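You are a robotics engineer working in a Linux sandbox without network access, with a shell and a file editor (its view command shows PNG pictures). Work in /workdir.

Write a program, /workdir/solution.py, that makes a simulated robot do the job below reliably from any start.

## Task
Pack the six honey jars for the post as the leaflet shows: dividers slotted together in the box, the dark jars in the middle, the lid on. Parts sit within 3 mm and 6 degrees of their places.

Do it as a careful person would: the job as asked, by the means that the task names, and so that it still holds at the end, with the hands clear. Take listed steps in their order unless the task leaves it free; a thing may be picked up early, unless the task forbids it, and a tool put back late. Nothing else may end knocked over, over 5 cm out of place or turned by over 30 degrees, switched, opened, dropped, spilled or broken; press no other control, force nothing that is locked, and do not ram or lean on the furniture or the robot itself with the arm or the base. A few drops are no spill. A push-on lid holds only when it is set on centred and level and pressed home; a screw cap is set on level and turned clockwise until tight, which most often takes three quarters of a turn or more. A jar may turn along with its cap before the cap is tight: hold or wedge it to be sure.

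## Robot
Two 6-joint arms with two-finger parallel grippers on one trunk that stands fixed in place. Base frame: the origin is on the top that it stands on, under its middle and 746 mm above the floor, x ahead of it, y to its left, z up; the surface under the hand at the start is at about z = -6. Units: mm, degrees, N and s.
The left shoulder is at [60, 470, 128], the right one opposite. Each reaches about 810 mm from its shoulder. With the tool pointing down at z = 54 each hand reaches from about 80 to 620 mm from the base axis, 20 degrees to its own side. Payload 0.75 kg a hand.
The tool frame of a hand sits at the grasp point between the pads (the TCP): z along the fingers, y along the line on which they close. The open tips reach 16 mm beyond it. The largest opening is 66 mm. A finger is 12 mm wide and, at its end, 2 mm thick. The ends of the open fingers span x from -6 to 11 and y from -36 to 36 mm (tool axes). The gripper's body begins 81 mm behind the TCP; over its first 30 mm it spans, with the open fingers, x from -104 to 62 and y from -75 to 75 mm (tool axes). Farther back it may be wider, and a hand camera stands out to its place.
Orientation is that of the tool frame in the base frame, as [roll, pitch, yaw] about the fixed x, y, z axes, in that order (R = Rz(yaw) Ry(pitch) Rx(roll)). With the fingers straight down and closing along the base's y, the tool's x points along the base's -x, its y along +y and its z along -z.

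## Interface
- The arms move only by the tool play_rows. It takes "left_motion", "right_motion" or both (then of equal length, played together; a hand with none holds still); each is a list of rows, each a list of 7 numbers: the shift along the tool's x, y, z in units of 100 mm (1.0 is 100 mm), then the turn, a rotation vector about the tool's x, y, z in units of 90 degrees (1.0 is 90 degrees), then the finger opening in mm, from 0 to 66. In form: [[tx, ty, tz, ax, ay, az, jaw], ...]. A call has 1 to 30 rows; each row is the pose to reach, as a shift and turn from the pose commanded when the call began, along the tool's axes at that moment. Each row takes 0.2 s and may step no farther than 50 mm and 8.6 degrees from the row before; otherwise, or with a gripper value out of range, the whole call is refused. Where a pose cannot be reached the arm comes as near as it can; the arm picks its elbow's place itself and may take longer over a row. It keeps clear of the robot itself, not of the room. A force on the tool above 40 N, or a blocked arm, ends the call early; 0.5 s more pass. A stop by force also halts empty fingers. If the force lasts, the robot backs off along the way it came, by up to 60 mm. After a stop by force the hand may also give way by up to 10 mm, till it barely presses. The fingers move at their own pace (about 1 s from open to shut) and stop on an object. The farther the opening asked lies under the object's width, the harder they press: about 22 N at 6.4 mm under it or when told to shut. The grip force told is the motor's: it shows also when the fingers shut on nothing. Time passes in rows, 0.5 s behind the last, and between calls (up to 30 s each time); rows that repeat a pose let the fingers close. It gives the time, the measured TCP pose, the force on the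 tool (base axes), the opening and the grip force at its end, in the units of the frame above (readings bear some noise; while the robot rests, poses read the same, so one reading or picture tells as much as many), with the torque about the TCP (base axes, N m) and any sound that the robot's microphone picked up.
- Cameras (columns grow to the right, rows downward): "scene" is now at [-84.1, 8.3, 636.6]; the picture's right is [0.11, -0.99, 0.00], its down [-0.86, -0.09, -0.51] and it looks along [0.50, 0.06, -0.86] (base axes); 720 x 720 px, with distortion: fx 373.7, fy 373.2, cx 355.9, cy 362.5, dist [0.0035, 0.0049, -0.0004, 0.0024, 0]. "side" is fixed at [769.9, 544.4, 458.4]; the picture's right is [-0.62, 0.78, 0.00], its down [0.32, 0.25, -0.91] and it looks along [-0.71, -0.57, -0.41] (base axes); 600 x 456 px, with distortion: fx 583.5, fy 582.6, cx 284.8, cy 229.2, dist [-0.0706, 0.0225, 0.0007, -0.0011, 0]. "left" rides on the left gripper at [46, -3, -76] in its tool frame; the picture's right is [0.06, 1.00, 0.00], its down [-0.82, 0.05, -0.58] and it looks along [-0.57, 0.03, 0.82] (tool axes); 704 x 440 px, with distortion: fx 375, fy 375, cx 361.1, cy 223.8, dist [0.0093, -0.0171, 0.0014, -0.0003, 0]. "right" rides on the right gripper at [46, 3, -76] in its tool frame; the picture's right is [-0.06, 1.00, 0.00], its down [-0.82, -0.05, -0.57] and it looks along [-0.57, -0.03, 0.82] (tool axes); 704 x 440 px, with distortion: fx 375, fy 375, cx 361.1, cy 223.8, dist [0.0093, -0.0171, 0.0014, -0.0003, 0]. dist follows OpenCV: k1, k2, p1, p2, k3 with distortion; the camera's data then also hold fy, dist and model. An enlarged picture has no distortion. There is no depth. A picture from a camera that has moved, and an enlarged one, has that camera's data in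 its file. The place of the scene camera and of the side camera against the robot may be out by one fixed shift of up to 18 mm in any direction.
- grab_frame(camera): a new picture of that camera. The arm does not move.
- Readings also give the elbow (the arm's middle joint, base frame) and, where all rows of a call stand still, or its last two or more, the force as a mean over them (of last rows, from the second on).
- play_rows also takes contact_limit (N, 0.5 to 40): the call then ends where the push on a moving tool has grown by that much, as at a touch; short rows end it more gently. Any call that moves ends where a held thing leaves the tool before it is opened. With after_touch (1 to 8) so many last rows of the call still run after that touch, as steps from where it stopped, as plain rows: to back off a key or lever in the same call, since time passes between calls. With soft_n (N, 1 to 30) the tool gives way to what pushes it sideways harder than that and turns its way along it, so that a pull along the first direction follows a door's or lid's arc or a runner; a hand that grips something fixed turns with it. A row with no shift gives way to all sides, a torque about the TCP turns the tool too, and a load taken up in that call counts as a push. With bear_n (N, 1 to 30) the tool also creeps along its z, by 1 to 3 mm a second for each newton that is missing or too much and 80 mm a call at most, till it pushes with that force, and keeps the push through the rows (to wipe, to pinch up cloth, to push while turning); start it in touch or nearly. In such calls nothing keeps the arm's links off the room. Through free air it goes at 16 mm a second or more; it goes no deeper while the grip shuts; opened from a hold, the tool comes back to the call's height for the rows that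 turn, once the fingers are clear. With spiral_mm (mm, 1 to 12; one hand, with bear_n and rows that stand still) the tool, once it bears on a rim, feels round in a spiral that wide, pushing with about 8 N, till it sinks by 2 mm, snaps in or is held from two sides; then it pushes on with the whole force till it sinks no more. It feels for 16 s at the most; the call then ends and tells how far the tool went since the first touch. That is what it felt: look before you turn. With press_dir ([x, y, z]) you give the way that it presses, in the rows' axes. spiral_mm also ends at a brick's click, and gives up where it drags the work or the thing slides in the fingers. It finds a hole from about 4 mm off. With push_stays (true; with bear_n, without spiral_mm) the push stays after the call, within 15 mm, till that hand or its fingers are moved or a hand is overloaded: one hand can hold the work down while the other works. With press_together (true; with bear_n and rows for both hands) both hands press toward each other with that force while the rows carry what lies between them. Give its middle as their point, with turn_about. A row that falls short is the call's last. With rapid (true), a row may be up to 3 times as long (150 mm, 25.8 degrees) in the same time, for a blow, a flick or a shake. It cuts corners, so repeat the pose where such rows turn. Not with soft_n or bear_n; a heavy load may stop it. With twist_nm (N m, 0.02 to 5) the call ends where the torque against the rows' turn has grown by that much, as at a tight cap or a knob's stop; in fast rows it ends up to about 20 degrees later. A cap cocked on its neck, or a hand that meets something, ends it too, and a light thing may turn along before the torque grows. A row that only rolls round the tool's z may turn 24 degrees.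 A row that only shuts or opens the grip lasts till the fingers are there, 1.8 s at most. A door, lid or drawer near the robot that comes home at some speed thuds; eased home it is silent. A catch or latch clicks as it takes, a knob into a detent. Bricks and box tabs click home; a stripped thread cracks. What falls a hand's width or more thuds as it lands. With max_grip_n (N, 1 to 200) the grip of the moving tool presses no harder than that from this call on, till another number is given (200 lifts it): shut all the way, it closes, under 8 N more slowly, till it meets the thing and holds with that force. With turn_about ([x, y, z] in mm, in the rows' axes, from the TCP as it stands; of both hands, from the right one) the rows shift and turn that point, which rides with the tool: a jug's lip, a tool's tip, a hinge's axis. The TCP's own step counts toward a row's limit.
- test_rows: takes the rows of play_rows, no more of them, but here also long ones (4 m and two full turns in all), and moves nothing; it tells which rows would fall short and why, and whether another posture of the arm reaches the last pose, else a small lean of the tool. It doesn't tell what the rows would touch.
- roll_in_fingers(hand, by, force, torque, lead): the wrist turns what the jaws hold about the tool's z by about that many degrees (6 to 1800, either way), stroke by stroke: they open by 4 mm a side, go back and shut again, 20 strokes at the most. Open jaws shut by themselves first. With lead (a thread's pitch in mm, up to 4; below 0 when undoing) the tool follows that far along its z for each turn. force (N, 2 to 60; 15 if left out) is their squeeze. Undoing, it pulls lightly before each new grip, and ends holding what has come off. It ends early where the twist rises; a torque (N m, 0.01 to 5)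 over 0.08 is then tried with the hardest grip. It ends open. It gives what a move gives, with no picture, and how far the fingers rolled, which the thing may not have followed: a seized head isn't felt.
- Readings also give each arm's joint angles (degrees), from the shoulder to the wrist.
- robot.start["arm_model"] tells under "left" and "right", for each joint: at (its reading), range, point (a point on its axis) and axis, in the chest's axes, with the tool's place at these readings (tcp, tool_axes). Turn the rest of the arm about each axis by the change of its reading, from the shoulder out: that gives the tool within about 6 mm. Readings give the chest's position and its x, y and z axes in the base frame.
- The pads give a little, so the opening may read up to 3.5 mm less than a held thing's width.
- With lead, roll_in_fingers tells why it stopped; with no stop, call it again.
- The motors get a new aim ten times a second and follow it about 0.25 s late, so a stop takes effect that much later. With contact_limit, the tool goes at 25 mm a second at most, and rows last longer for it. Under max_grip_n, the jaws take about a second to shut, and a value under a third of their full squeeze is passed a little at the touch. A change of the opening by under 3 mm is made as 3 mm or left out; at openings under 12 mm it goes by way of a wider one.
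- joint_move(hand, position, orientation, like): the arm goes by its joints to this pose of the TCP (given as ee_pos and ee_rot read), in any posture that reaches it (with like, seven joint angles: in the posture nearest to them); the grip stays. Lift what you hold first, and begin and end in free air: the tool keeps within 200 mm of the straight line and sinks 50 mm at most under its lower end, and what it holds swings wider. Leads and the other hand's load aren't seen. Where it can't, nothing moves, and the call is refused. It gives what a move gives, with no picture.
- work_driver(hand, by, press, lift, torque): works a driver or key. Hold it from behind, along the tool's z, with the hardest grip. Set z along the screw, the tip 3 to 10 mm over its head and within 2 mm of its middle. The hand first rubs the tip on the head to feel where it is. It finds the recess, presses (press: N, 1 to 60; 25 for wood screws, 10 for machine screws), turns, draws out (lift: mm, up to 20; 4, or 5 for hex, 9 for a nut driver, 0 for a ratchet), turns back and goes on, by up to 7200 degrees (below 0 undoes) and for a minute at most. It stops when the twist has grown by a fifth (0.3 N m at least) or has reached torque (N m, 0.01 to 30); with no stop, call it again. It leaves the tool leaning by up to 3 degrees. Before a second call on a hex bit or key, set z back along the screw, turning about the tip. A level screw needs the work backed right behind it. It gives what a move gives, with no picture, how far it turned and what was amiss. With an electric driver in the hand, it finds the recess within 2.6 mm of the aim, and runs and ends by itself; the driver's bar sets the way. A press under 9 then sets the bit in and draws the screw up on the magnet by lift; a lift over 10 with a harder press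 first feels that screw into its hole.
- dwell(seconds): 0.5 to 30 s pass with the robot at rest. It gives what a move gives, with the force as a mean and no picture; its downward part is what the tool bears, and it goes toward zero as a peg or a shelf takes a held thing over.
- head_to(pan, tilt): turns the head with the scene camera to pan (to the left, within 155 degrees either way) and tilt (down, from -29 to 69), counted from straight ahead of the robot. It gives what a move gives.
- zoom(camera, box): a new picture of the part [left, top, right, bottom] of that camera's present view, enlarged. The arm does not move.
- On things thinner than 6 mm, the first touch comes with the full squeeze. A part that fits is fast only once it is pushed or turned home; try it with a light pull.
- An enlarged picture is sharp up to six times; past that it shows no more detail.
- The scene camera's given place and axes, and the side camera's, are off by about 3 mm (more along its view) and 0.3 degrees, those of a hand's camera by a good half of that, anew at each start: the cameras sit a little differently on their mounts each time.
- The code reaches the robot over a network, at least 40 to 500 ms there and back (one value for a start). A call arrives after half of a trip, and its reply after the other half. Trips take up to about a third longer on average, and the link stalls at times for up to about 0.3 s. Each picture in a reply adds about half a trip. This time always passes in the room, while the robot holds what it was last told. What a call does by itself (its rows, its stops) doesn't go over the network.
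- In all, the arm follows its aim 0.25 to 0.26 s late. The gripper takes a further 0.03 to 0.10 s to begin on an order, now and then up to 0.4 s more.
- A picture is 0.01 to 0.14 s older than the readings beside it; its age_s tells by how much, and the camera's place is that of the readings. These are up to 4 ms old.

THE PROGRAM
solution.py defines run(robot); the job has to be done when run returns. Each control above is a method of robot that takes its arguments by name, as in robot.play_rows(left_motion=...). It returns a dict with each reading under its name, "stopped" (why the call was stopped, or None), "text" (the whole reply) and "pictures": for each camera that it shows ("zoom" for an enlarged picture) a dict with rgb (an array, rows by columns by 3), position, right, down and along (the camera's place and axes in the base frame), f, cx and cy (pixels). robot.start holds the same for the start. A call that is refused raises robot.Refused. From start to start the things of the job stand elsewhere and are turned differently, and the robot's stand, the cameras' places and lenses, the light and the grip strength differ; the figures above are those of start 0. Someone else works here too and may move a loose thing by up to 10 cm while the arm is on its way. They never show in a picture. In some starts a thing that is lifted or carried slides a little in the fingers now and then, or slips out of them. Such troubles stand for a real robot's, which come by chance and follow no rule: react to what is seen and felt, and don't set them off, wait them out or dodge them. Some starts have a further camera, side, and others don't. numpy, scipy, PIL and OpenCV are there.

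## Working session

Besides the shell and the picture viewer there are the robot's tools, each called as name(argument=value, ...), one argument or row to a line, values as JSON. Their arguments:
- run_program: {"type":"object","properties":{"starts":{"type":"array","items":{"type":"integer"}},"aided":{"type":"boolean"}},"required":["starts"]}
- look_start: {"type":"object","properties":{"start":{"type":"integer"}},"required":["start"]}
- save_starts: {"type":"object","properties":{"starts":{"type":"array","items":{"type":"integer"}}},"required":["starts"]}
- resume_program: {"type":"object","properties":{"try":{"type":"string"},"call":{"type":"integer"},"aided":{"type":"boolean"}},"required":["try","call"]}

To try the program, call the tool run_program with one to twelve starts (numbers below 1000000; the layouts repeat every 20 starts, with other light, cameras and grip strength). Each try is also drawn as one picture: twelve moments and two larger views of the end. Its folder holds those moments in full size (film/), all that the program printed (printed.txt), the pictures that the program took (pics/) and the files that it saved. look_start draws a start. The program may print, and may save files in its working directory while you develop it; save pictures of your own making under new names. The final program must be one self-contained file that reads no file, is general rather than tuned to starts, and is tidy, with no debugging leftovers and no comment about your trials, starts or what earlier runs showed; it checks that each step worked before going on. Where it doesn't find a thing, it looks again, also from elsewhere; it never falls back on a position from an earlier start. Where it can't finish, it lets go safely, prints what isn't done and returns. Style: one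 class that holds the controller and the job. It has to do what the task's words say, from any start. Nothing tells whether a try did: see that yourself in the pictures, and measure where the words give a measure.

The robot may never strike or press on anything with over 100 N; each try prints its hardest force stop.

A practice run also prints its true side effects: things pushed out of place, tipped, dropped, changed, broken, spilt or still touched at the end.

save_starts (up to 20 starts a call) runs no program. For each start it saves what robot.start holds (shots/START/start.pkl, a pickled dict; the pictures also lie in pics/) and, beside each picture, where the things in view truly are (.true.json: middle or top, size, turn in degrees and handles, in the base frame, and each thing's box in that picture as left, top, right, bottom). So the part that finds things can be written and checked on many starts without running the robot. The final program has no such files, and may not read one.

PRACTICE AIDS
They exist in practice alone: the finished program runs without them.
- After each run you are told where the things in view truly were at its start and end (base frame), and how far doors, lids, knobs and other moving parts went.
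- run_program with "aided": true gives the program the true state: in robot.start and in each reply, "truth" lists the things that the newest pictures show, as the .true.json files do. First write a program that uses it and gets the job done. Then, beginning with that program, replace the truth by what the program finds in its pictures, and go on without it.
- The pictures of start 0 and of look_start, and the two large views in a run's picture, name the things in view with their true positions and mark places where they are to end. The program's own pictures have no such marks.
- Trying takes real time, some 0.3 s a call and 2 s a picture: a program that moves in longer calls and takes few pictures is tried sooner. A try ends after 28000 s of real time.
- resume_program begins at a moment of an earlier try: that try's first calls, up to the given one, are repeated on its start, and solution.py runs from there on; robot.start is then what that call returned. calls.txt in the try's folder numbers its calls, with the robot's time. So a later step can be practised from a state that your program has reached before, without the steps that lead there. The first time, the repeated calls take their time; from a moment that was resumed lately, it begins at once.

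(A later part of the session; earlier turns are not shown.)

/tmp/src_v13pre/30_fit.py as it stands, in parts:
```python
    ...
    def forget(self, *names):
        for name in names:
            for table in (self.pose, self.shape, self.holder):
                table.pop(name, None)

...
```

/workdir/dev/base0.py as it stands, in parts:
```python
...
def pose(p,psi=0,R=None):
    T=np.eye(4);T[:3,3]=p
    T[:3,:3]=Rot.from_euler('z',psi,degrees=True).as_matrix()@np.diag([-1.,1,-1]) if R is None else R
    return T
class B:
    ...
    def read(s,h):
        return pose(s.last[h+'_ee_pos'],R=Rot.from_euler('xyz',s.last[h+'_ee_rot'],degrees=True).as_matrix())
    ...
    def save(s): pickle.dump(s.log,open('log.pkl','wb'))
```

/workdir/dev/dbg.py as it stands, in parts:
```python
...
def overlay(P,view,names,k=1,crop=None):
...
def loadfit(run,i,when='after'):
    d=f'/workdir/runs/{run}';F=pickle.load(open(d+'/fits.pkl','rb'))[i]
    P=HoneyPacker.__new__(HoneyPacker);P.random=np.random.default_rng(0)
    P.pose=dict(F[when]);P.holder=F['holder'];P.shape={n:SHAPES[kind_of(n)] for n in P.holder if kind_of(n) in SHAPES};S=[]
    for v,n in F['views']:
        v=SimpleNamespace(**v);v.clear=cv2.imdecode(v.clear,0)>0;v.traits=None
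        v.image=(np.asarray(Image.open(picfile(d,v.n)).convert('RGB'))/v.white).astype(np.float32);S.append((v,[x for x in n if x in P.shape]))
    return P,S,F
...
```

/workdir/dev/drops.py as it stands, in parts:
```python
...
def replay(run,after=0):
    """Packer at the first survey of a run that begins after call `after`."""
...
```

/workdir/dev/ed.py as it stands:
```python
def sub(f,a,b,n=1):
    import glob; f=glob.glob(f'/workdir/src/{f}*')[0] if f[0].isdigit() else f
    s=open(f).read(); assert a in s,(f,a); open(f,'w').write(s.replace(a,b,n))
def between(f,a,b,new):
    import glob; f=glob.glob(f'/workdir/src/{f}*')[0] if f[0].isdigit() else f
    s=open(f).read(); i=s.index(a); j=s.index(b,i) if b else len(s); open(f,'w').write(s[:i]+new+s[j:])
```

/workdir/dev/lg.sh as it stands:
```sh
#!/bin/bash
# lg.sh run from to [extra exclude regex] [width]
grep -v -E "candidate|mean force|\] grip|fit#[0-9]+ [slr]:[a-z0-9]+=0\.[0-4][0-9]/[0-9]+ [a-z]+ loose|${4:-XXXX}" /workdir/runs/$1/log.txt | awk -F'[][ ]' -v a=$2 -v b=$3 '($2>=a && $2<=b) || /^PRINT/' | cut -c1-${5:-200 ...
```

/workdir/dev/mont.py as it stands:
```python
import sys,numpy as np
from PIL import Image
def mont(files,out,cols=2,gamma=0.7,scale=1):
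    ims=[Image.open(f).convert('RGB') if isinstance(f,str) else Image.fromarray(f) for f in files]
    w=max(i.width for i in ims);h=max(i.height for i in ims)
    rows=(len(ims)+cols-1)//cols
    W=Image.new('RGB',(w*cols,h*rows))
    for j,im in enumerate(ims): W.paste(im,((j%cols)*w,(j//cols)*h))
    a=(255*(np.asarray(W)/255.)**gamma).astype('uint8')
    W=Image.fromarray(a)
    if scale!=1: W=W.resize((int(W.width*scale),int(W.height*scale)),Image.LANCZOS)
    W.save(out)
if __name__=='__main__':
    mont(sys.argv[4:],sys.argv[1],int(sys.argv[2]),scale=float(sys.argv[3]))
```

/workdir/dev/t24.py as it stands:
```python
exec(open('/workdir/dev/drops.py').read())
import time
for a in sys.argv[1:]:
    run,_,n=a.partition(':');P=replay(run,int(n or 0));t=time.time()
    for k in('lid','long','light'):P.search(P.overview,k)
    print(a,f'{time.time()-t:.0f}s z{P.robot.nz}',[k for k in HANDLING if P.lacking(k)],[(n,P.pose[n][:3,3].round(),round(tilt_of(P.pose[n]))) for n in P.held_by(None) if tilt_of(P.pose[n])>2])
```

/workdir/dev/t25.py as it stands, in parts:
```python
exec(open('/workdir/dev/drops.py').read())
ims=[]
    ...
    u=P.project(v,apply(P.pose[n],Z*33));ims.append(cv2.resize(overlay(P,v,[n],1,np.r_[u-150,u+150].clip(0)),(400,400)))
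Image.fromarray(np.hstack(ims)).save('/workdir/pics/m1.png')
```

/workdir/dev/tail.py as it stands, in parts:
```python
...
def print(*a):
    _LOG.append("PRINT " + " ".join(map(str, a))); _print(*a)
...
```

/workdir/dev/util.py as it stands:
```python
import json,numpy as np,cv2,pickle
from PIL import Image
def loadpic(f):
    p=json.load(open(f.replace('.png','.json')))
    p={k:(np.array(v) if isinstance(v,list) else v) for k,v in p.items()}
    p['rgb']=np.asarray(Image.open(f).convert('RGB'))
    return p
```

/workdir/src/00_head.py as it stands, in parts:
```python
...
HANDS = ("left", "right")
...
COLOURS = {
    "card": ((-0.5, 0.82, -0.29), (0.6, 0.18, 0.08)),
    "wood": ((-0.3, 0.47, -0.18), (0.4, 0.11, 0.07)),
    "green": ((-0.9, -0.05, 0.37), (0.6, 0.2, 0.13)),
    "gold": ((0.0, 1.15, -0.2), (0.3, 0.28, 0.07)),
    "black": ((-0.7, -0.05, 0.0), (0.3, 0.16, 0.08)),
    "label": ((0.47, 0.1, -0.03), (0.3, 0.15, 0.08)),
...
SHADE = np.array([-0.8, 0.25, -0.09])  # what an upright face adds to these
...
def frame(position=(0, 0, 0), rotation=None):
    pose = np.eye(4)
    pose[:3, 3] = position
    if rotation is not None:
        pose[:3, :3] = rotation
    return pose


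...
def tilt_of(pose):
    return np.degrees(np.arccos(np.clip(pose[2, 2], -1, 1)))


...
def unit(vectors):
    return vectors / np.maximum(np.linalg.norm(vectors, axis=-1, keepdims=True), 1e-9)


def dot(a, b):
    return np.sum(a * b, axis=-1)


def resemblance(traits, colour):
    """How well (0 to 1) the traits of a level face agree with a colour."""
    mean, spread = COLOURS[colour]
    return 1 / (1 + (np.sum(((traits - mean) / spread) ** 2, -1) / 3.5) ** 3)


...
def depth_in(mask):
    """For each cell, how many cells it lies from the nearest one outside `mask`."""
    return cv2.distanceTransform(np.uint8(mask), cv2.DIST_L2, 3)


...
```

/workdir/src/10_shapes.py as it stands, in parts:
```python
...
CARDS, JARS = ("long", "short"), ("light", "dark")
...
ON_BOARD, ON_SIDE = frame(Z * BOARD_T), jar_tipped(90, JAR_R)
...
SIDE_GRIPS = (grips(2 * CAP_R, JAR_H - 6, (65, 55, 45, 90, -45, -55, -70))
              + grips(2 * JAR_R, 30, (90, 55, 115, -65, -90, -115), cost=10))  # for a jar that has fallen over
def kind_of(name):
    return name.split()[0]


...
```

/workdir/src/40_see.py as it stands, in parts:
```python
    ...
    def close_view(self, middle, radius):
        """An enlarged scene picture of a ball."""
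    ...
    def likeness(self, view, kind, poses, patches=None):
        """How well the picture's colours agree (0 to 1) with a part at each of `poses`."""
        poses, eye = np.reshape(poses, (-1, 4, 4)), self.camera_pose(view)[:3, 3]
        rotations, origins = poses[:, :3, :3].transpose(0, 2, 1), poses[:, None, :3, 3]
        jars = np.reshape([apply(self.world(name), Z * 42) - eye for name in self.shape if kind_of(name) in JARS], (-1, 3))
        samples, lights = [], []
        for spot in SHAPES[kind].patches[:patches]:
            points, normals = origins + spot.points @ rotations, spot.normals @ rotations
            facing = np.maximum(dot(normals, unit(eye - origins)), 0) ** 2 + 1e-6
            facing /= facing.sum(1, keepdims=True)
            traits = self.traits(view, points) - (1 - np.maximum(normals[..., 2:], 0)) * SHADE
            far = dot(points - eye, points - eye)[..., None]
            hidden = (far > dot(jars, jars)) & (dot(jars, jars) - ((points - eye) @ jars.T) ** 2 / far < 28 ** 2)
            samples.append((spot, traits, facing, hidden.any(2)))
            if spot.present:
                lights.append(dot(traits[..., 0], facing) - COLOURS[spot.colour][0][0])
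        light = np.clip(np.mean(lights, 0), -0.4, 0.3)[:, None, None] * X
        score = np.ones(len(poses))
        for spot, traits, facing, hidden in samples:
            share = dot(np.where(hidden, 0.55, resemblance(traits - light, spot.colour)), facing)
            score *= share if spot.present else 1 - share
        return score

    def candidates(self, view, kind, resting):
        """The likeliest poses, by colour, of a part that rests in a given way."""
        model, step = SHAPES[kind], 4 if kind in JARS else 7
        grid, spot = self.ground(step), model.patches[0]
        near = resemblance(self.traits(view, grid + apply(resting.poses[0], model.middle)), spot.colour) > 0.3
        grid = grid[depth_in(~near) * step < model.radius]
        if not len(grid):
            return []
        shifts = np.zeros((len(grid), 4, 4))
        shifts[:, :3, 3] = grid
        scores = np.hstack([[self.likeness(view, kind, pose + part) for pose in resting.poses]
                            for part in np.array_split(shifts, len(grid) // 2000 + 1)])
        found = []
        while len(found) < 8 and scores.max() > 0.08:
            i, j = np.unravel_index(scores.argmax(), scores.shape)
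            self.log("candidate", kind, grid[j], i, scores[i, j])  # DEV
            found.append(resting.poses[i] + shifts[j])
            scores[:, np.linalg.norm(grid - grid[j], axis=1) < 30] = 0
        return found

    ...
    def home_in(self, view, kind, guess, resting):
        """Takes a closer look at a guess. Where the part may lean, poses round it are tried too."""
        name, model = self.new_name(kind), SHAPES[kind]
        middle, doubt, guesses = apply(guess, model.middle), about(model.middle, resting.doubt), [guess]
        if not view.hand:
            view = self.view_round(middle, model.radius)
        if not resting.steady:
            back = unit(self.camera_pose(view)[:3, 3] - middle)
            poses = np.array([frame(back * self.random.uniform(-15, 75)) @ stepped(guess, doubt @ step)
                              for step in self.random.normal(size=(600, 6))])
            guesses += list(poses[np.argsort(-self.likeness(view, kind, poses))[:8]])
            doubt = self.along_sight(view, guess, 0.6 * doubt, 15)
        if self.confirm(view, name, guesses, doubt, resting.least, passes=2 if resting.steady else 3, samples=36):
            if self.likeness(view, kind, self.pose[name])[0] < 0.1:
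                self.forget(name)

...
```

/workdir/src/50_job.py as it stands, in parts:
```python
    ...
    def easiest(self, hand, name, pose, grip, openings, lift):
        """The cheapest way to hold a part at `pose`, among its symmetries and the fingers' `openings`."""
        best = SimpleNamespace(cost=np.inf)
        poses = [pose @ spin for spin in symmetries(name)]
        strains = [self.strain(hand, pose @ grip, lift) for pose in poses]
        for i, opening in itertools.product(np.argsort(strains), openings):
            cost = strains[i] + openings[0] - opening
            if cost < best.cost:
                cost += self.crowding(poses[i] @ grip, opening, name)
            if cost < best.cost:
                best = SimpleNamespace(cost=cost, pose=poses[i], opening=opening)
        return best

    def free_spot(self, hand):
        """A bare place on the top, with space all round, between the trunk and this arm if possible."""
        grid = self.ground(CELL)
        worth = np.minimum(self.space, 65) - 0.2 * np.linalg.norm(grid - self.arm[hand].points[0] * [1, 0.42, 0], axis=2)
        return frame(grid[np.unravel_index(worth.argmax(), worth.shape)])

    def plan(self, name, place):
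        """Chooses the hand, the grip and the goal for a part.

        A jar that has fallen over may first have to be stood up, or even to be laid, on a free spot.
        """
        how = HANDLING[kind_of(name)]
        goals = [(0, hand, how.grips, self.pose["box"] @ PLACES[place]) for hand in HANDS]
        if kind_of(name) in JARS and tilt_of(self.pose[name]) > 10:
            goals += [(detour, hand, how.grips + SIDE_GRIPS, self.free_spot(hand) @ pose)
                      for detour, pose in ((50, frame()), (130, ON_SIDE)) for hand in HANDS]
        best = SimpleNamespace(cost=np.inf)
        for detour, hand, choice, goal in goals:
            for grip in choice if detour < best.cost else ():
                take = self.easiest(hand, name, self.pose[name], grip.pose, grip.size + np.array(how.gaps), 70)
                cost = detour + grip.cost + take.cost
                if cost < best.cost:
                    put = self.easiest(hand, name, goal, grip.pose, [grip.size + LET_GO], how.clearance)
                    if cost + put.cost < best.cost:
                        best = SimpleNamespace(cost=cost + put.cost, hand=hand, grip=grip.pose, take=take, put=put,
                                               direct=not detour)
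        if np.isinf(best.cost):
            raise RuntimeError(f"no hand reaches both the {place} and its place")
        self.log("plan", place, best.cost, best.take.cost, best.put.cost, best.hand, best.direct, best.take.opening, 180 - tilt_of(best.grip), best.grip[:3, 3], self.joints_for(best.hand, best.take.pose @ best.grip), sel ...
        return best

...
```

run_program(
  starts=[41,42,43,44,45,49],
  aided=true,
)

```text
start 41: the program ran to its end; ended at 575 s after 513 calls; force stops 0; side effects: none; picture: runs/015_start41/film.png
truly, at the start (base frame, mm): honey gift box middle [264.0, -32.0, 16.0], turned 144.0 degrees; long card divider middle [270.0, 198.0, 22.0], turned -91.0 degrees; short card divider middle [170.0, 199.0, 22.0], turned -91.0 degrees; short card divider middle [220.0, 199.0, 22.0], turned -91.0 degrees; green box lid middle [358.0, 197.0, 43.0], turned -91.0 degrees; light honey jar middle [272.0, -209.0, 37.0], turned 96.0 degrees; light honey jar middle [212.0, -305.0, 37.0], turned -149.0 degrees; light honey jar middle [353.0, -201.0, 37.0], turned 96.0 degrees; light honey jar middle [280.0, -291.0, 37.0], turned 96.0 degrees; dark honey jar middle [194.0, -193.0, 37.0], turned 130.0 degrees; dark honey jar middle [372.0, -308.0, 37.0], turned -93.0 degrees; honey pack leaflet middle [549.0, -6.0, 129.0], turned -93.0 degrees; divider board middle [275.0, 198.0, 6.0], turned -91.0 degrees; jar board middle [276.0, -250.0, 0.0], turned -84.0 degrees; small orange t-shirt middle [499.0, -470.0, 28.0], its own corners (two of the hem, then the upper outer ends) [[578.0, -468.0, -3.0], [506.0, -474.0, -3.0], [454.0, -370.0, -3.0], [551.0, -549.0, -3.0]], the middle of its top edge [416.0, -444.0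, 1.0], 20% lying open
truly, at the end (base frame, mm): honey gift box middle [266.0, -31.0, 16.0], turned 144.0 degrees; long card divider middle [266.0, -31.0, 18.0], turned -36.0 degrees; short card divider middle [244.0, -16.0, 18.0], turned -126.0 degrees; short card divider middle [287.0, -47.0, 18.0], turned -126.0 degrees; green box lid middle [265.0, -31.0, 58.0], turned -36.0 degrees; light honey jar middle [292.0, -85.0, 33.0], turned 134.0 degrees; light honey jar middle [239.0, 21.0, 33.0], turned -97.0 degrees; light honey jar middle [208.0, -21.0, 33.0], turned 149.0 degrees; light honey jar middle [323.0, -41.0, 33.0], turned 30.0 degrees; dark honey jar middle [281.0, -11.0, 33.0], turned 124.0 degrees; dark honey jar middle [251.0, -53.0, 33.0], turned -54.0 degrees; jar board middle [276.0, -250.0, 0.0], turned -84.0 degrees; divider board middle [274.0, 199.0, 6.0], turned -91.0 degrees; small orange t-shirt middle [499.0, -470.0, 28.0], its own corners (two of the hem, then the upper outer ends) [[578.0, -468.0, -3.0], [506.0, -474.0, -3.0], [454.0, -370.0, -3.0], [551.0, -549.0, -3.0]], the middle of its top edge [416.0, -444.0, 1.0], 20% lying open
Setback: TEST dark jar 1 0.0
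Setback: TEST light jar 1 0.5
Setback: TEST lid on top 0.4
The jars are packed and the lid is on.
real 709 cpu 66

start 42: the program ran to its end; ended at 1090 s after 753 calls; force stops 0; side effects: none; picture: runs/015_start42/film.png
truly, at the start (base frame, mm): honey gift box middle [234.0, -11.0, 11.0], turned -169.0 degrees; long card divider middle [239.0, 235.0, 17.0], turned -92.0 degrees; short card divider middle [140.0, 238.0, 17.0], turned -92.0 degrees; short card divider middle [189.0, 237.0, 17.0], turned -92.0 degrees; green box lid middle [327.0, 232.0, 38.0], turned -92.0 degrees; light honey jar middle [273.0, -166.0, 32.0], turned 101.0 degrees; light honey jar middle [209.0, -262.0, 32.0], turned 101.0 degrees; light honey jar middle [354.0, -150.0, 32.0], turned 101.0 degrees; light honey jar middle [289.0, -246.0, 32.0], turned 101.0 degrees; dark honey jar middle [202.0, -167.0, 32.0], turned -96.0 degrees; dark honey jar middle [370.0, -230.0, 32.0], turned 101.0 degrees; honey pack leaflet middle [534.0, 43.0, 124.0], turned -87.0 degrees; jar board middle [281.0, -206.0, -5.0], turned -79.0 degrees; divider board middle [244.0, 235.0, 1.0], turned -92.0 degrees; small orange t-shirt middle [527.0, -391.0, 26.0], its own corners (two of the hem, then the upper outer ends) [[522.0, -435.0, -8.0], [499.0, -386.0, -7.0], [511.0, -276.0, -8.0], [586.0, -428.0, -8.0]], the middle of its top edge [525.0, -361.0, 47.0], 18% lying open
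truly, at the end (base frame, mm): honey gift box middle [232.0, -5.0, 11.0], turned -167.0 degrees; long card divider middle [233.0, -5.0, 13.0], turned 13.0 degrees; short card divider middle [258.0, 1.0, 13.0], turned -77.0 degrees; short card divider middle [207.0, -11.0, 13.0], turned -77.0 degrees; green box lid middle [327.0, 232.0, 38.0], turned -92.0 degrees; light honey jar middle [277.0, 32.0, 28.0], turned 100.0 degrees; light honey jar middle [289.0, -18.0, 28.0], turned 99.0 degrees; light honey jar middle [176.0, 10.0, 28.0], turned -151.0 degrees; light honey jar middle [-48.0, 117.0, 24.0], turned 170.0 degrees; dark honey jar middle [238.0, -31.0, 28.0], turned -98.0 degrees; dark honey jar middle [229.0, 19.0, 28.0], turned 128.0 degrees; divider board middle [244.0, 235.0, 1.0], turned -92.0 degrees; jar board middle [281.0, -206.0, -5.0], turned -79.0 degrees; small orange t-shirt middle [527.0, -391.0, 26.0], its own corners (two of the hem, then the upper outer ends) [[522.0, -435.0, -8.0], [499.0, -386.0, -7.0], [511.0, -276.0, -8.0], [586.0, -428.0, -8.0]], the middle of its top edge [525.0, -361.0, 47.0], 18% lying open
Setback: TEST light jar 1 0.4
Setback: TEST light jar 3 -0.0
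Setback: TEST light jar 4 0.6
Setback: no light jar is to be seen
Setback: no light jar is to be seen
Setback: no light jar is to be seen
solution.py:1007: RuntimeWarning: overflow encountered in multiply
  grid = grid[depth_in(~near) * step < model.radius]
Setback: no light jar is to be seen
Setback: no light jar is to be seen
Setback: no light jar is to be seen
Setback: no light jar is to be seen
Not done: light jar 4, lid on top
real 1248 cpu 230

start 43: the program ran to its end; ended at 714 s after 508 calls; force stops 0; side effects: none; picture: runs/015_start43/film.png
truly, at the start (base frame, mm): honey gift box middle [168.0, -39.0, 18.0], turned -72.0 degrees; long card divider middle [169.0, 200.0, 24.0], turned -94.0 degrees; short card divider middle [69.0, 207.0, 24.0], turned -94.0 degrees; short card divider middle [119.0, 203.0, 24.0], turned -94.0 degrees; green box lid middle [257.0, 193.0, 45.0], turned -94.0 degrees; light honey jar middle [184.0, -194.0, 39.0], turned 91.0 degrees; light honey jar middle [104.0, -277.0, 39.0], turned 91.0 degrees; light honey jar middle [266.0, -193.0, 39.0], turned 91.0 degrees; light honey jar middle [186.0, -276.0, 39.0], turned 91.0 degrees; dark honey jar middle [102.0, -195.0, 39.0], turned 91.0 degrees; dark honey jar middle [257.0, -282.0, 39.0], turned -16.0 degrees; small orange t-shirt middle [436.0, -427.0, 30.0], its own corners (two of the hem, then the upper outer ends) [[357.0, -433.0, 0.0], [429.0, -423.0, 0.0], [486.0, -524.0, 0.0], [380.0, -351.0, -1.0]], the middle of its top edge [520.0, -448.0, 3.0], 21% lying open; jar board middle [185.0, -235.0, 2.0], turned -89.0 degrees; honey pack leaflet middle [452.0, -18.0, 131.0], turned -89.0 degrees
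truly, at the end (base frame, mm): honey gift box middle [160.0, -17.0, 18.0], turned -72.0 degrees; long card divider middle [160.0, -17.0, 20.0], turned -72.0 degrees; short card divider middle [152.0, 8.0, 20.0], turned 18.0 degrees; short card divider middle [169.0, -42.0, 20.0], turned -162.0 degrees; green box lid middle [160.0, -18.0, 61.0], turned -72.0 degrees; light honey jar middle [201.0, -58.0, 35.0], turned 32.0 degrees; light honey jar middle [152.0, -74.0, 35.0], turned 93.0 degrees; light honey jar middle [119.0, 23.0, 35.0], turned 48.0 degrees; light honey jar middle [168.0, 40.0, 35.0], turned 94.0 degrees; dark honey jar middle [136.0, -26.0, 35.0], turned 95.0 degrees; dark honey jar middle [184.0, -7.0, 35.0], turned -34.0 degrees; small orange t-shirt middle [436.0, -427.0, 30.0], its own corners (two of the hem, then the upper outer ends) [[357.0, -433.0, 0.0], [429.0, -423.0, 0.0], [486.0, -524.0, 0.0], [380.0, -351.0, -1.0]], the middle of its top edge [520.0, -448.0, 3.0], 21% lying open; jar board middle [185.0, -235.0, 2.0], turned -89.0 degrees; divider board middle [174.0, 199.0, 8.0], turned -94.0 degrees; frame rest middle [108.0, -431.0, -144.0], turned -89.0 degrees; honey pack leaflet middle [460.0, -11.0, 131.0], turned -88.0 degrees
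Setback: TEST dark jar 1 0.7
Setback: TEST light jar 3 0.6
Setback: TEST lid on top 0.7
The jars are packed and the lid is on.
real 842 cpu 91

start 44: the program ran to its end; ended at 577 s after 447 calls; force stops 0; side effects: none; picture: runs/015_start44/film.png
truly, at the start (base frame, mm): honey gift box middle [233.0, 52.0, 18.0], turned -96.0 degrees; long card divider middle [283.0, 256.0, 24.0], turned -94.0 degrees; short card divider middle [183.0, 263.0, 24.0], turned -94.0 degrees; short card divider middle [233.0, 259.0, 24.0], turned -94.0 degrees; green box lid middle [371.0, 250.0, 45.0], turned -94.0 degrees; light honey jar middle [276.0, -124.0, 39.0], turned 95.0 degrees; light honey jar middle [201.0, -213.0, 39.0], turned 95.0 degrees; light honey jar middle [358.0, -117.0, 39.0], turned 95.0 degrees; light honey jar middle [283.0, -206.0, 39.0], turned 95.0 degrees; dark honey jar middle [194.0, -131.0, 39.0], turned 95.0 degrees; dark honey jar middle [358.0, -228.0, 39.0], turned -94.0 degrees; jar board middle [279.0, -165.0, 2.0], turned -85.0 degrees; divider board middle [288.0, 256.0, 8.0], turned -94.0 degrees; honey pack leaflet middle [542.0, 47.0, 131.0], turned -93.0 degrees; small orange t-shirt middle [499.0, -399.0, 33.0], its own corners (two of the hem, then the upper outer ends) [[490.0, -443.0, -1.0], [473.0, -392.0, 0.0], [496.0, -283.0, -1.0], [555.0, -442.0, -1.0]], the middle of its top edge [501.0, -370.0, 54.0], 18% lying open
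truly, at the end (base frame, mm): honey gift box middle [231.0, 53.0, 18.0], turned -96.0 degrees; long card divider middle [231.0, 53.0, 20.0], turned -96.0 degrees; short card divider middle [233.0, 79.0, 20.0], turned -6.0 degrees; short card divider middle [228.0, 28.0, 20.0], turned -5.0 degrees; green box lid middle [231.0, 53.0, 61.0], turned -96.0 degrees; light honey jar middle [252.0, 0.0, 35.0], turned 3.0 degrees; light honey jar middle [201.0, 4.0, 35.0], turned 103.0 degrees; light honey jar middle [262.0, 102.0, 35.0], turned 179.0 degrees; light honey jar middle [211.0, 106.0, 35.0], turned 150.0 degrees; dark honey jar middle [206.0, 54.0, 35.0], turned 104.0 degrees; dark honey jar middle [257.0, 50.0, 35.0], turned -103.0 degrees; divider board middle [286.0, 257.0, 8.0], turned -94.0 degrees; jar board middle [279.0, -165.0, 2.0], turned -85.0 degrees; small orange t-shirt middle [499.0, -399.0, 33.0], its own corners (two of the hem, then the upper outer ends) [[490.0, -443.0, -1.0], [473.0, -392.0, 0.0], [496.0, -283.0, -1.0], [555.0, -442.0, -1.0]], the middle of its top edge [501.0, -370.0, 54.0], 18% lying open
Setback: TEST dark jar 2 0.0
Setback: TEST light jar 3 0.1
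Setback: TEST light jar 4 0.4
The jars are packed and the lid is on.
real 690 cpu 59

start 45: the program ran to its end; ended at 1441 s after 785 calls; force stops 0; side effects: none; picture: runs/015_start45/film.png
truly, at the start (base frame, mm): honey gift box middle [212.0, 14.0, 18.0], turned 113.0 degrees; long card divider middle [205.0, 248.0, 24.0], turned -83.0 degrees; short card divider middle [106.0, 236.0, 24.0], turned -83.0 degrees; short card divider middle [155.0, 242.0, 24.0], turned -83.0 degrees; green box lid middle [292.0, 258.0, 44.0], turned -83.0 degrees; light honey jar middle [216.0, -193.0, 39.0], turned 95.0 degrees; light honey jar middle [141.0, -281.0, 39.0], turned 95.0 degrees; light honey jar middle [298.0, -186.0, 39.0], turned 95.0 degrees; light honey jar middle [223.0, -274.0, 39.0], turned 95.0 degrees; dark honey jar middle [151.0, -192.0, 39.0], turned 107.0 degrees; dark honey jar middle [305.0, -268.0, 39.0], turned 95.0 degrees; honey pack leaflet middle [490.0, 39.0, 131.0], turned -89.0 degrees; jar board middle [219.0, -234.0, 2.0], turned -85.0 degrees; small orange t-shirt middle [467.0, -405.0, 32.0], its own corners (two of the hem, then the upper outer ends) [[474.0, -361.0, -1.0], [494.0, -411.0, 0.0], [478.0, -520.0, -1.0], [409.0, -366.0, -1.0]], the middle of its top edge [467.0, -434.0, 54.0], 18% lying open; divider board middle [210.0, 249.0, 8.0], turned -83.0 degrees
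truly, at the end (base frame, mm): honey gift box middle [211.0, 16.0, 18.0], turned 113.0 degrees; long card divider middle [210.0, 16.0, 20.0], turned -67.0 degrees; short card divider middle [201.0, 40.0, 20.0], turned 23.0 degrees; short card divider middle [221.0, -8.0, 20.0], turned 23.0 degrees; green box lid middle [211.0, 15.0, 60.0], turned -67.0 degrees; light honey jar middle [207.0, -43.0, 35.0], turned 103.0 degrees; light honey jar middle [255.0, -21.0, 35.0], turned 105.0 degrees; light honey jar middle [215.0, 73.0, 35.0], turned 118.0 degrees; light honey jar middle [167.0, 54.0, 35.0], turned 134.0 degrees; dark honey jar middle [186.0, 5.0, 35.0], turned 100.0 degrees; dark honey jar middle [233.0, 25.0, 35.0], turned -4.0 degrees; divider board middle [210.0, 249.0, 8.0], turned -83.0 degrees; jar board middle [219.0, -234.0, 2.0], turned -85.0 degrees; small orange t-shirt middle [467.0, -405.0, 32.0], its own corners (two of the hem, then the upper outer ends) [[474.0, -361.0, -1.0], [494.0, -411.0, 0.0], [478.0, -520.0, -1.0], [409.0, -366.0, -1.0]], the middle of its top edge [467.0, -434.0, 54.0], 18% lying open
Setback: TEST dark jar 1 0.6
Setback: no dark jar is to be seen
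Setback: no dark jar is to be seen
Setback: no dark jar is to be seen
Setback: no dark jar is to be seen
Setback: TEST light jar 3 0.2
Setback: TEST light jar 4 0.5
The jars are packed and the lid is on.
real 1893 cpu 664

start 49: the program ran to its end; ended at 537 s after 462 calls; force stops 0; side effects: none; picture: runs/015_start49/film.png
truly, at the start (base frame, mm): honey gift box middle [132.0, 12.0, 19.0], turned 95.0 degrees; long card divider middle [202.0, 234.0, 25.0], turned -93.0 degrees; short card divider middle [103.0, 239.0, 25.0], turned -93.0 degrees; short card divider middle [152.0, 236.0, 25.0], turned -93.0 degrees; green box lid middle [290.0, 230.0, 45.0], turned -93.0 degrees; light honey jar middle [216.0, -193.0, 40.0], turned 90.0 degrees; light honey jar middle [144.0, -285.0, 40.0], turned -91.0 degrees; light honey jar middle [298.0, -193.0, 40.0], turned 90.0 degrees; light honey jar middle [216.0, -275.0, 40.0], turned 90.0 degrees; dark honey jar middle [132.0, -170.0, 40.0], turned 153.0 degrees; dark honey jar middle [278.0, -293.0, 40.0], turned 179.0 degrees; honey pack leaflet middle [478.0, -12.0, 131.0], turned -93.0 degrees; divider board middle [207.0, 234.0, 9.0], turned -93.0 degrees; jar board middle [216.0, -234.0, 3.0], turned -90.0 degrees; small orange t-shirt middle [428.0, -417.0, 33.0], its own corners (two of the hem, then the upper outer ends) [[438.0, -374.0, 0.0], [455.0, -425.0, 0.0], [432.0, -533.0, 0.0], [373.0, -375.0, 0.0]], the middle of its top edge [427.0, -447.0, 55.0], 18% lying open
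truly, at the end (base frame, mm): honey gift box middle [131.0, 14.0, 19.0], turned 96.0 degrees; long card divider middle [131.0, 14.0, 21.0], turned -84.0 degrees; short card divider middle [128.0, 40.0, 21.0], turned 6.0 degrees; short card divider middle [134.0, -11.0, 21.0], turned 6.0 degrees; green box lid middle [131.0, 14.0, 61.0], turned -84.0 degrees; light honey jar middle [111.0, -41.0, 36.0], turned 141.0 degrees; light honey jar middle [162.0, -34.0, 36.0], turned -85.0 degrees; light honey jar middle [152.0, 69.0, 36.0], turned 93.0 degrees; light honey jar middle [101.0, 63.0, 36.0], turned 127.0 degrees; dark honey jar middle [105.0, 10.0, 36.0], turned 129.0 degrees; dark honey jar middle [156.0, 16.0, 36.0], turned 175.0 degrees; small orange t-shirt middle [428.0, -417.0, 33.0], its own corners (two of the hem, then the upper outer ends) [[438.0, -374.0, 0.0], [455.0, -425.0, 0.0], [432.0, -533.0, 0.0], [373.0, -375.0, 0.0]], the middle of its top edge [427.0, -447.0, 55.0], 18% lying open; divider board middle [207.0, 234.0, 9.0], turned -93.0 degrees; jar board middle [216.0, -234.0, 3.0], turned -90.0 degrees
Setback: TEST dark jar 2 0.6
Setback: TEST light jar 4 0.9
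Setback: TEST lid on top 0.8
The jars are packed and the lid is on.
real 670 cpu 62
```

```bash
cd /workdir; grep -E "truth \('(honey gift|honey pack)|PRINT|plan" runs/015_start43/log.txt | cut -c1-150 | tr -s ' '; echo; grep -E "truth \('dark|PRINT|plan dark" runs/015_start45/log.txt | cut -c1-100 | head -20; echo;  grep -E "truth \('light" runs/015_start42/log.txt | tail -3
```

```text
[2] truth ('honey gift box', 168.0, -39.0, 18.0, -72.0, 0)
[2] truth ('honey pack leaflet', 452.0, -18.0, 131.0, -89.0, 0)
[11 8] plan long divider 19.03 18.94 0.10 left True 14.00 0.00 [ 1.5 0. 35. ] [ 68.54 -0.41 126.95 0.37 53.65 -25.87] [78.25 39.36 65.41 0.08 75.07 6.
[13 22] plan long divider 19.04 18.95 0.09 left True 14.00 0.00 [ 1.5 0. 35. ] [ 67.86 -0.53 128.8 0.25 52.92 -26.59] [77.92 38.66 68.47 -0.06 73.74 5
[42] truth ('honey gift box', 168.0, -38.0, 18.0, -72.0, 0)
[54 69] plan short divider 1 11.34 0.90 5.94 left True 14.00 0.00 [-16.5 0. 35. ] [ 75.54 -6.04 135.7 0.41 51.4 -18.69] [ 75.52 43.81 58.82 0.39 78.14
[87] truth ('honey gift box', 168.0, -37.0, 18.0, -72.0, 0)
[91] truth ('honey gift box', 167.0, -35.0, 18.0, -72.0, 0)
[104 134] plan short divider 2 10.75 0.09 5.16 left True 14.00 0.00 [19.5 0. 35. ] [ 87.46 -1.83 130.77 0.61 52.12 -6.85] [75.51 32.23 79.84 0.61 68.7
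[143 191] plan dark jar 1 0.07 0.03 0.04 right True 58.40 0.00 [ 1.5 0. 68. ] [ 43.25 -9.65 129.73 -0.05 60. -1.78] [79.21 18.95 93.31 -0.04 67.97 0.8
[145 198] plan dark jar 1 0.09 0.04 0.05 right True 58.40 0.00 [ 1.5 0. 68. ] [ 43.69 -7.01 129.41 -2.78 59.56 -3.32] [78.99 21.32 92.5 -2.75 68.34 -1
PRINT Setback: TEST dark jar 1 0.7
[158] truth ('honey gift box', 160.0, -17.0, 18.0, -72.0, 0)
[165 223] plan dark jar 1 0.10 0.06 0.04 right True 58.40 0.00 [ 1.5 0. 68. ] [ 80.82 -6.12 127.78 -2.59 60.51 4.26] [80.11 24.22 87.49 -2.57 70.65 0.
[203 285] plan dark jar 2 2.56 2.43 0.13 right True 58.40 0.00 [ 1.5 0. 68. ] [72.32 18.73 96.79 -7.8 79.94 -4.66] [74.8 29.17 79.04 -2.78 74.03 9.9 ]
[251 356] plan light jar 1 3.31 0.07 3.24 right True 58.40 0.00 [ 1.5 0. 68. ] [ 53.28 6.1 113.59 -2.74 62.16 6.41] [82.97 32.86 72.83 -2.78 76.57 77.
[290 407] plan light jar 2 2.12 1.75 0.37 right True 58.40 0.00 [ 1.5 0. 68. ] [ 57.02 -14.34 136.69 -2.92 59.54 -4.76] [78.06 38.56 62.76 -2.94 80.93
[332 460] plan light jar 3 0.12 0.05 0.06 right True 58.40 0.00 [ 1.5 0. 68. ] [ 65.57 -1.29 122.87 -2.97 60.39 3.78] [76.98 16.34 99.62 -3.03 66.26 -
PRINT Setback: TEST light jar 3 0.6
[351 489] plan light jar 3 7.61 7.55 0.06 right True 58.40 0.00 [ 1.5 0. 68. ] [ 76.57 -21.36 142.53 -2.94 60.85 -0.24] [76.98 16.36 99.61 -3.01 66.19
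[388 538] plan light jar 4 98.90 39.18 9.71 right False 58.40 55.00 [ 7.41 0. 63.36] [ 39.53 14.69 122.02 61.72 28.52 -121.49] [121.99 28.71 100.65 -2
[409] truth ('honey pack leaflet', 460.0, -11.0, 131.0, -88.0, 0)
[412 584] plan light jar 4 0.15 0.05 0.10 right True 58.40 0.00 [ 1.5 0. 68. ] [105.76 -3.02 126.22 -2.99 59.17 -1.02] [71.24 21.48 91.55 -3.03 69.11 
[448 633] plan lid on top 0.51 0.41 0.10 left True 24.00 0.00 [ 1.5 0. 73. ] [ 53.94 3.88 114.87 0.63 62.28 -40.43] [77.88 30.59 70.93 0.42 79.35 5.6 
PRINT Setback: TEST lid on top 0.7
[471 661] plan lid on top 4.80 4.70 0.10 left True 24.00 0.00 [ 1.5 0. 73. ] [ 59.34 13. 98.67 29.02 64.23 -32.04] [77.86 30.61 70.91 0.46 79.35 5.59]
PRINT The jars are packed and the lid is on.

[2] truth ('dark honey jar', 151.0, -192.0, 39.0, 107.0, 0)
[2] truth ('dark honey jar', 305.0, -268.0, 39.0, 95.0, 0)
[116 152] plan dark jar 1 0.19 0.09 0.10 right True 58.40 0.00 [ 1.5 0. 68. ] [ 38.57 -0.51 120.97 0
[118 159] plan dark jar 1 0.17 0.10 0.08 right True 58.40 0.00 [ 1.5 0. 68. ] [ 41.66 1.69 120.1 -6.
PRINT Setback: TEST dark jar 1 0.6
[133] truth ('dark honey jar', 366.0, -39.0, 21.0, 40.0, 90)
[139 185] plan dark jar 1 0.16 0.08 0.08 right True 58.40 0.00 [ 1.5 0. 68. ] [ 73.54 -2.67 124.4 -7
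[148] truth ('dark honey jar', 190.0, 7.0, 111.0, 100.0, 1)
[154] truth ('dark honey jar', 187.0, 6.0, 79.0, 100.0, 0)
[158] truth ('dark honey jar', 187.0, 5.0, 64.0, 100.0, 1)
[161] truth ('dark honey jar', 186.0, 6.0, 40.0, 100.0, 1)
[166] truth ('dark honey jar', 186.0, 6.0, 35.0, 100.0, 1)
[173] truth ('dark honey jar', 186.0, 5.0, 35.0, 100.0, 0)
[178 245] plan dark jar 2 129.49 69.77 9.72 right False 58.40 55.00 [ 7.41 0. 63.36] [ 40.52 34.4 87
[197] truth ('dark honey jar', 10.0, -188.0, 31.0, 20.0, 0)
PRINT Setback: no dark jar is to be seen
PRINT Setback: no dark jar is to be seen
PRINT Setback: no dark jar is to be seen
PRINT Setback: no dark jar is to be seen
[522 1103] plan dark jar 2 1.57 0.10 1.47 right True 58.40 0.00 [ 1.5 0. 68. ] [100.77 -2.5 126.21 -

[431] truth ('light honey jar', 104.0, -67.0, 14.0, 28.0, 90)
[452] truth ('light honey jar', 17.0, 212.0, 14.0, 90.0, 90)
[474] truth ('light honey jar', -48.0, 117.0, 24.0, 170.0, 0)
```

```bash
cd /workdir; cat > dev/crop.py <<'EOF'
# crop.py size run:after:x,y,z ...   -> crops of the first survey after a call
exec(open('/workdir/dev/drops.py').read())
ims=[];r=float(sys.argv[1])
for a in sys.argv[2:]:
    run,n,c=a.split(':');P=replay(run,int(n));c=np.array(eval(c),float)
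    v=P.close_view(c,r);ims.append(cv2.resize(overlay(P,v,[]),(420,420),interpolation=cv2.INTER_AREA))
Image.fromarray(np.hstack(ims)).save('/workdir/pics/m1.png')
EOF
python3 dev/crop.py 130 015_start42:470:-48,117,24 015_start45:195:10,-188,31 015_start43:382:266,-193,30; dev/lg.sh 015_start45 196 215 "truth|joints|in box" 120 | grep dalo | head; grep -E "^\[(19[7-9]|20[0-3]) .*candidate dark" runs/015_start45/log.txt | head -10 | cut -c25-70 | tr '\n' ' '
```

```text
[199 302] fit#184 s:dalo0=0.87/72 dark loose 0[-1.3 -0.2 0.4 -1. 1.1 -0. ]
[199 302] fit#185 s:dalo0=0.86/71 dark loose 0[-1. -0.6 0.6 -0.9 1. -0. ]
[212 324] fit#308 s:dalo0=0.95/87 dark loose 0[-1.7 -1.1 -5.3 0. -0.1 -0. ]
[212 324] fit#309 s:dalo0=0.96/88 dark loose 0[ 0.2 -0.2 -0.6 0. -0.1 -0. ]
 [188. 0. 2.22] 0 0.30  [264. 96. 2.22] 0 0.26  [292. 32. 2.22] 0 0.23  [ 264. -300. 2.22] 0 0.23  [280. 60. 2.22] 0 0.23  [264. -68. 2.22] 0 0.21  [ 340. -204. 2.22] 0 0.20  [308. -4. 2.22] 0 0.20  [ 636. -320. 2.22] 23 0.41  [ 636. -260. 2.22] 23 0.39 
```

View /workdir/pics/m1.png

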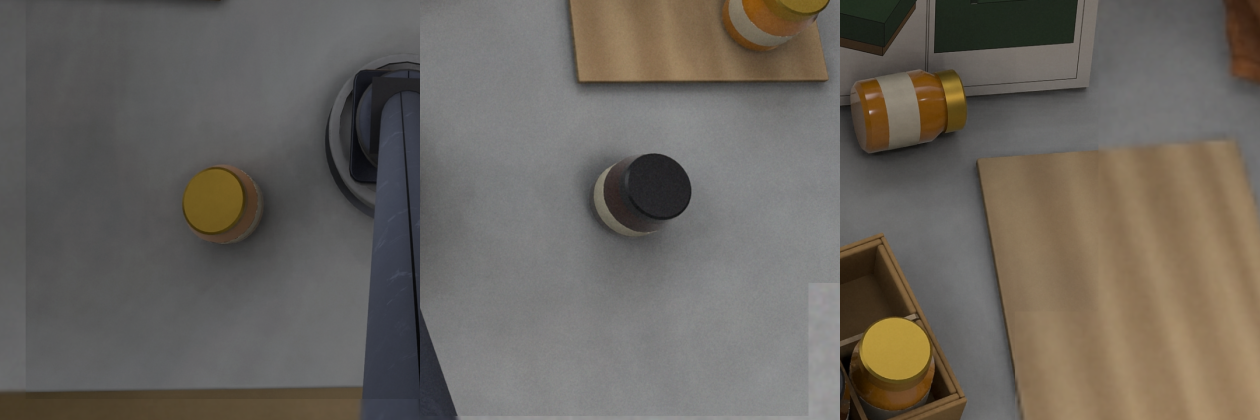

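```bash
cd /workdir; python3 - <<'EOF'
exec(open('/workdir/dev/ed.py').read())
sub('00','"black": ((-0.7, -0.05, 0.0), (0.3, 0.16, 0.08))','"black": ((-0.85, -0.05, 0.0), (0.38, 0.16, 0.08))')
sub('00','return cv2.distanceTransform(np.uint8(mask), cv2.DIST_L2, 3)','return np.minimum(cv2.distanceTransform(np.uint8(mask), cv2.DIST_L2, 3), max(mask.shape))')
between('40','            facing = np.maximum(dot(normals, unit(eye','    def candidates','''            traits = self.traits(view, points) - (1 - np.maximum(normals[..., 2:], 0)) * SHADE
            far = dot(points - eye, points - eye)[..., None]
            hidden = (far > dot(jars, jars)) & (dot(jars, jars) - ((points - eye) @ jars.T) ** 2 / far < 28 ** 2)
            facing = np.maximum(dot(normals, unit(eye - origins)), 0) ** 2
            weights = facing * ~hidden.any(2) / (facing.sum(1, keepdims=True) + 0.15)
            samples.append((spot, traits, weights))
            if spot.present:
                lights.append(dot(traits[..., 0] - COLOURS[spot.colour][0][0], weights))
        light = np.clip(np.mean(lights, 0), -0.4, 0.3)[:, None, None] * X
        score = np.ones(len(poses))
        for spot, traits, weights in samples:
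            share = 0.55 + dot(resemblance(traits - light, spot.colour) - 0.55, weights)
            score *= share if spot.present else 1 - share
        return score

''')
sub('40','"""How well the picture\'s colours agree (0 to 1) with a part at each of `poses`."""','''"""How well the picture's colours agree (0 to 1) with a part at each of `poses`.

        What is seen edge-on or lies behind a known jar counts as undecided.
        """''')
sub('40','self.likeness(view, kind, self.pose[name])[0] < 0.1','self.likeness(view, kind, self.pose[name], 1)[0] < 0.25')
between('50','        worth = np.minimum','        return frame(grid[np.unravel','''        away = np.linalg.norm((grid - self.arm[hand].points[0] * [1, 0.42, 0]) * [0.15, 0.5, 0], axis=2)
        worth = np.minimum(self.space, 60) - away
''')
between('50','''            goals += [(detour''','''        best = SimpleNamespace(cost=np.inf)
        for detour''','''            spots = {hand: self.free_spot(hand) for hand in HANDS}
            goals += [(50, hand, how.grips + SIDE_GRIPS, spots[hand]) for hand in HANDS]
            if all(np.linalg.norm((spot - self.pose[name])[:3, 3]) > 130 for spot in spots.values()):
                goals += [(95, hand, SIDE_GRIPS, spots[hand] @ ON_SIDE) for hand in HANDS]
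''')
EOF
cat > dev/t26.py <<'EOF'
# likeness statistics of accepted jar/lid fits
exec(open('/workdir/dev/dbg.py').read().split("if __name__")[0])
import collections
D=collections.defaultdict(list)
for run in sys.argv[1:]:
    seen=set()
    for l in open(f'/workdir/runs/{run}/log.txt'):
        import re
        m=re.match(r'\[\d+ \d+\] fit#(\d+) (.):\w+=([\d.]+)/(\d+) (\w+ loose \d)\[',l)
        if not m or float(m[3])<.8 or int(m[4])<36 or kind_of(m[5]) not in (*JARS,'lid'): continue
        if run+'F' not in D: D[run+'F']=pickle.load(open(f'/workdir/runs/{run}/fits.pkl','rb'))
        key=(m[2],m[5][:4],*(D[run+'F'][int(m[1])]['after'][m[5]][:2,3]//25))
        if key in seen: continue
        seen.add(key);P,S,F=loadfit(run,int(m[1]));v=S[0][0];n=m[5];k=kind_of(n);T=P.pose[n];P.forget(n)
        o={'light':'dark','dark':'light','lid':'box'}[k]
        D[m[2],k,tilt_of(T)>30].append([P.likeness(v,k,T,1)[0],P.likeness(v,k,T)[0],P.likeness(v,o,T,1)[0]])
for k,v in D.items():
    if isinstance(k,tuple): v=np.array(v);print(k,len(v),np.sort(v[:,0])[:4],np.sort(v[:,1])[:4],v[:,2].max().round(2))
EOF
export OMP_NUM_THREADS=1 OPENBLAS_NUM_THREADS=1; python3 dev/t26.py 015_start4{1,2,3,4,5,9} 014_start{6,28} & python3 dev/t24.py 015_start42:470 015_start45:195 014_start28 014_start6; wait
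```

```text
('s', 'lid', np.False_) 17 [0.99 0.99 0.99 0.99] [0.58 0.58 0.76 0.77] 0.01
('s', 'light', np.False_) 68 [0.91 0.92 0.92 0.92] [0.09 0.11 0.12 0.12] 0.01
('s', 'dark', np.False_) 35 [0.9  0.92 0.92 0.93] [0.06 0.1  0.12 0.13] 0.01
('s', 'light', np.True_) 9 [0.58 0.61 0.64 0.64] [0.19 0.19 0.2  0.24] 0.09
('s', 'dark', np.True_) 3 [0.85 0.86 0.95] [0.49 0.49 0.55] 0.03
('r', 'dark', np.False_) 1 [0.94] [0.56] 0.01
015_start42:470 2s z2 [] []
015_start45:195 4s z5 [] []
014_start28 9s z4 [] []
014_start6 25s z8 [] [('dark loose 1', array([ 319., -300.,   23.]), 91)]
```

```bash
cd /workdir; python3 - <<'EOF'
exec(open('/workdir/dev/ed.py').read())
sub('/workdir/dev/t26.py',"        o={'light'","        if np.linalg.norm((T-P.pose['box'])[:2,3])<65: continue\n        o={'light'")
EOF
export OMP_NUM_THREADS=1 OPENBLAS_NUM_THREADS=1; python3 dev/t26.py 015_start4{1,2,3,4,5,9} 014_start{6,28}; for s in 41 42 44 49; do grep -E "PRINT Setback: TEST|plan" runs/015_start$s/log.txt | grep -A1 TEST | grep plan| cut -c1-70; done;  grep -h "plan.*False" runs/015*/log.txt | cut -c1-80
```

```text
[162 179] plan dark jar 1 0.05 0.01 0.04 right True 58.40 0.00 [ 1.5 0
[265 290] plan light jar 1 0.30 0.03 0.26 right True 58.40 0.00 [ 1.5 
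[474 530] plan lid on top 7.43 5.42 2.01 left True 24.00 10.00 [ 0.09 
[215 258] plan light jar 1 3.53 1.74 1.79 right True 58.40 10.00 [ 0.0
[312 377] plan light jar 3 73.03 13.31 9.71 right False 58.40 55.00 [ 
[434 576] plan light jar 4 147.72 1.18 6.54 left False 66.00 90.00 [ 8
[191 242] plan dark jar 2 4.55 1.76 2.78 right True 58.40 10.00 [ 0.09
[326 415] plan light jar 3 0.07 0.03 0.04 right True 58.40 0.00 [ 1.5 
[380 488] plan light jar 4 6.94 3.03 3.92 right True 58.40 20.00 [-1.3
[184 208] plan dark jar 2 0.36 0.07 0.29 right True 58.40 0.00 [ 1.5 0
[346 391] plan light jar 4 73.19 13.51 9.68 right False 58.40 55.00 [ 
[429 499] plan lid on top 4.88 4.81 0.07 left True 24.00 0.00 [ 1.5 0.
[386 419] plan light jar 4 107.61 47.98 9.63 left False 58.40 55.00 [ 7.41 0. 63
[312 377] plan light jar 3 73.03 13.31 9.71 right False 58.40 55.00 [ 7.41 0. 63
[375 468] plan light jar 4 146.56 2.12 4.43 right False 66.00 90.00 [-8. 0. 31.5
[397 511] plan light jar 4 76.89 19.38 7.52 right False 58.40 45.00 [ 6.72 0. 64
[434 576] plan light jar 4 147.72 1.18 6.54 left False 66.00 90.00 [ 8. 0. 28.5]
[455 615] plan light jar 4 76.46 6.19 20.27 left False 58.40 55.00 [-5.69 0. 65.
[388 538] plan light jar 4 98.90 39.18 9.71 right False 58.40 55.00 [ 7.41 0. 63
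[178 245] plan dark jar 2 129.49 69.77 9.72 right False 58.40 55.00 [ 7.41 0. 63
[346 391] plan light jar 4 73.19 13.51 9.68 right False 58.40 55.00 [ 7.41 0. 63Traceback (most recent call last):
  File "/workdir/dev/t26.py", line 15, in <module>
    if np.linalg.norm((T-P.pose['box'])[:2,3])<65: continue
                         ~~~~~~^^^^^^^
KeyError: 'box'
```

```bash
cd /workdir; sed -i "s/if np.linalg.norm((T-P.pose\['box'\])/if k=='lid' or np.linalg.norm((T-P.pose['box'])/" dev/t26.py
export OMP_NUM_THREADS=1 OPENBLAS_NUM_THREADS=1; python3 dev/t26.py 015_start4{1,2,3,4,5,9} 014_start{6,28}; grep -E "truth \('light.* 90\)|PRINT" runs/015_start41/log.txt | head -5;  grep -E "truth \('light.* 90\)|PRINT" runs/015_start43/log.txt | head -4
```

```text
('s', 'light', np.False_) 40 [0.92 0.92 0.92 0.93] [0.16 0.19 0.21 0.22] 0.01
('s', 'dark', np.False_) 18 [0.9  0.92 0.92 0.93] [0.16 0.23 0.28 0.4 ] 0.01
('s', 'light', np.True_) 9 [0.58 0.61 0.64 0.64] [0.19 0.19 0.2  0.24] 0.09
('s', 'dark', np.True_) 3 [0.85 0.86 0.95] [0.49 0.49 0.55] 0.03
('r', 'dark', np.False_) 1 [0.94] [0.56] 0.01
PRINT Setback: TEST dark jar 1 0.0
PRINT Setback: TEST light jar 1 0.5
[260] truth ('light honey jar', 176.0, -124.0, 19.0, 27.0, 90)
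PRINT Setback: TEST lid on top 0.4
PRINT The jars are packed and the lid is on.
PRINT Setback: TEST dark jar 1 0.7
PRINT Setback: TEST light jar 3 0.6
[347] truth ('light honey jar', 339.0, -106.0, 21.0, 9.0, 90)
PRINT Setback: TEST lid on top 0.7
```

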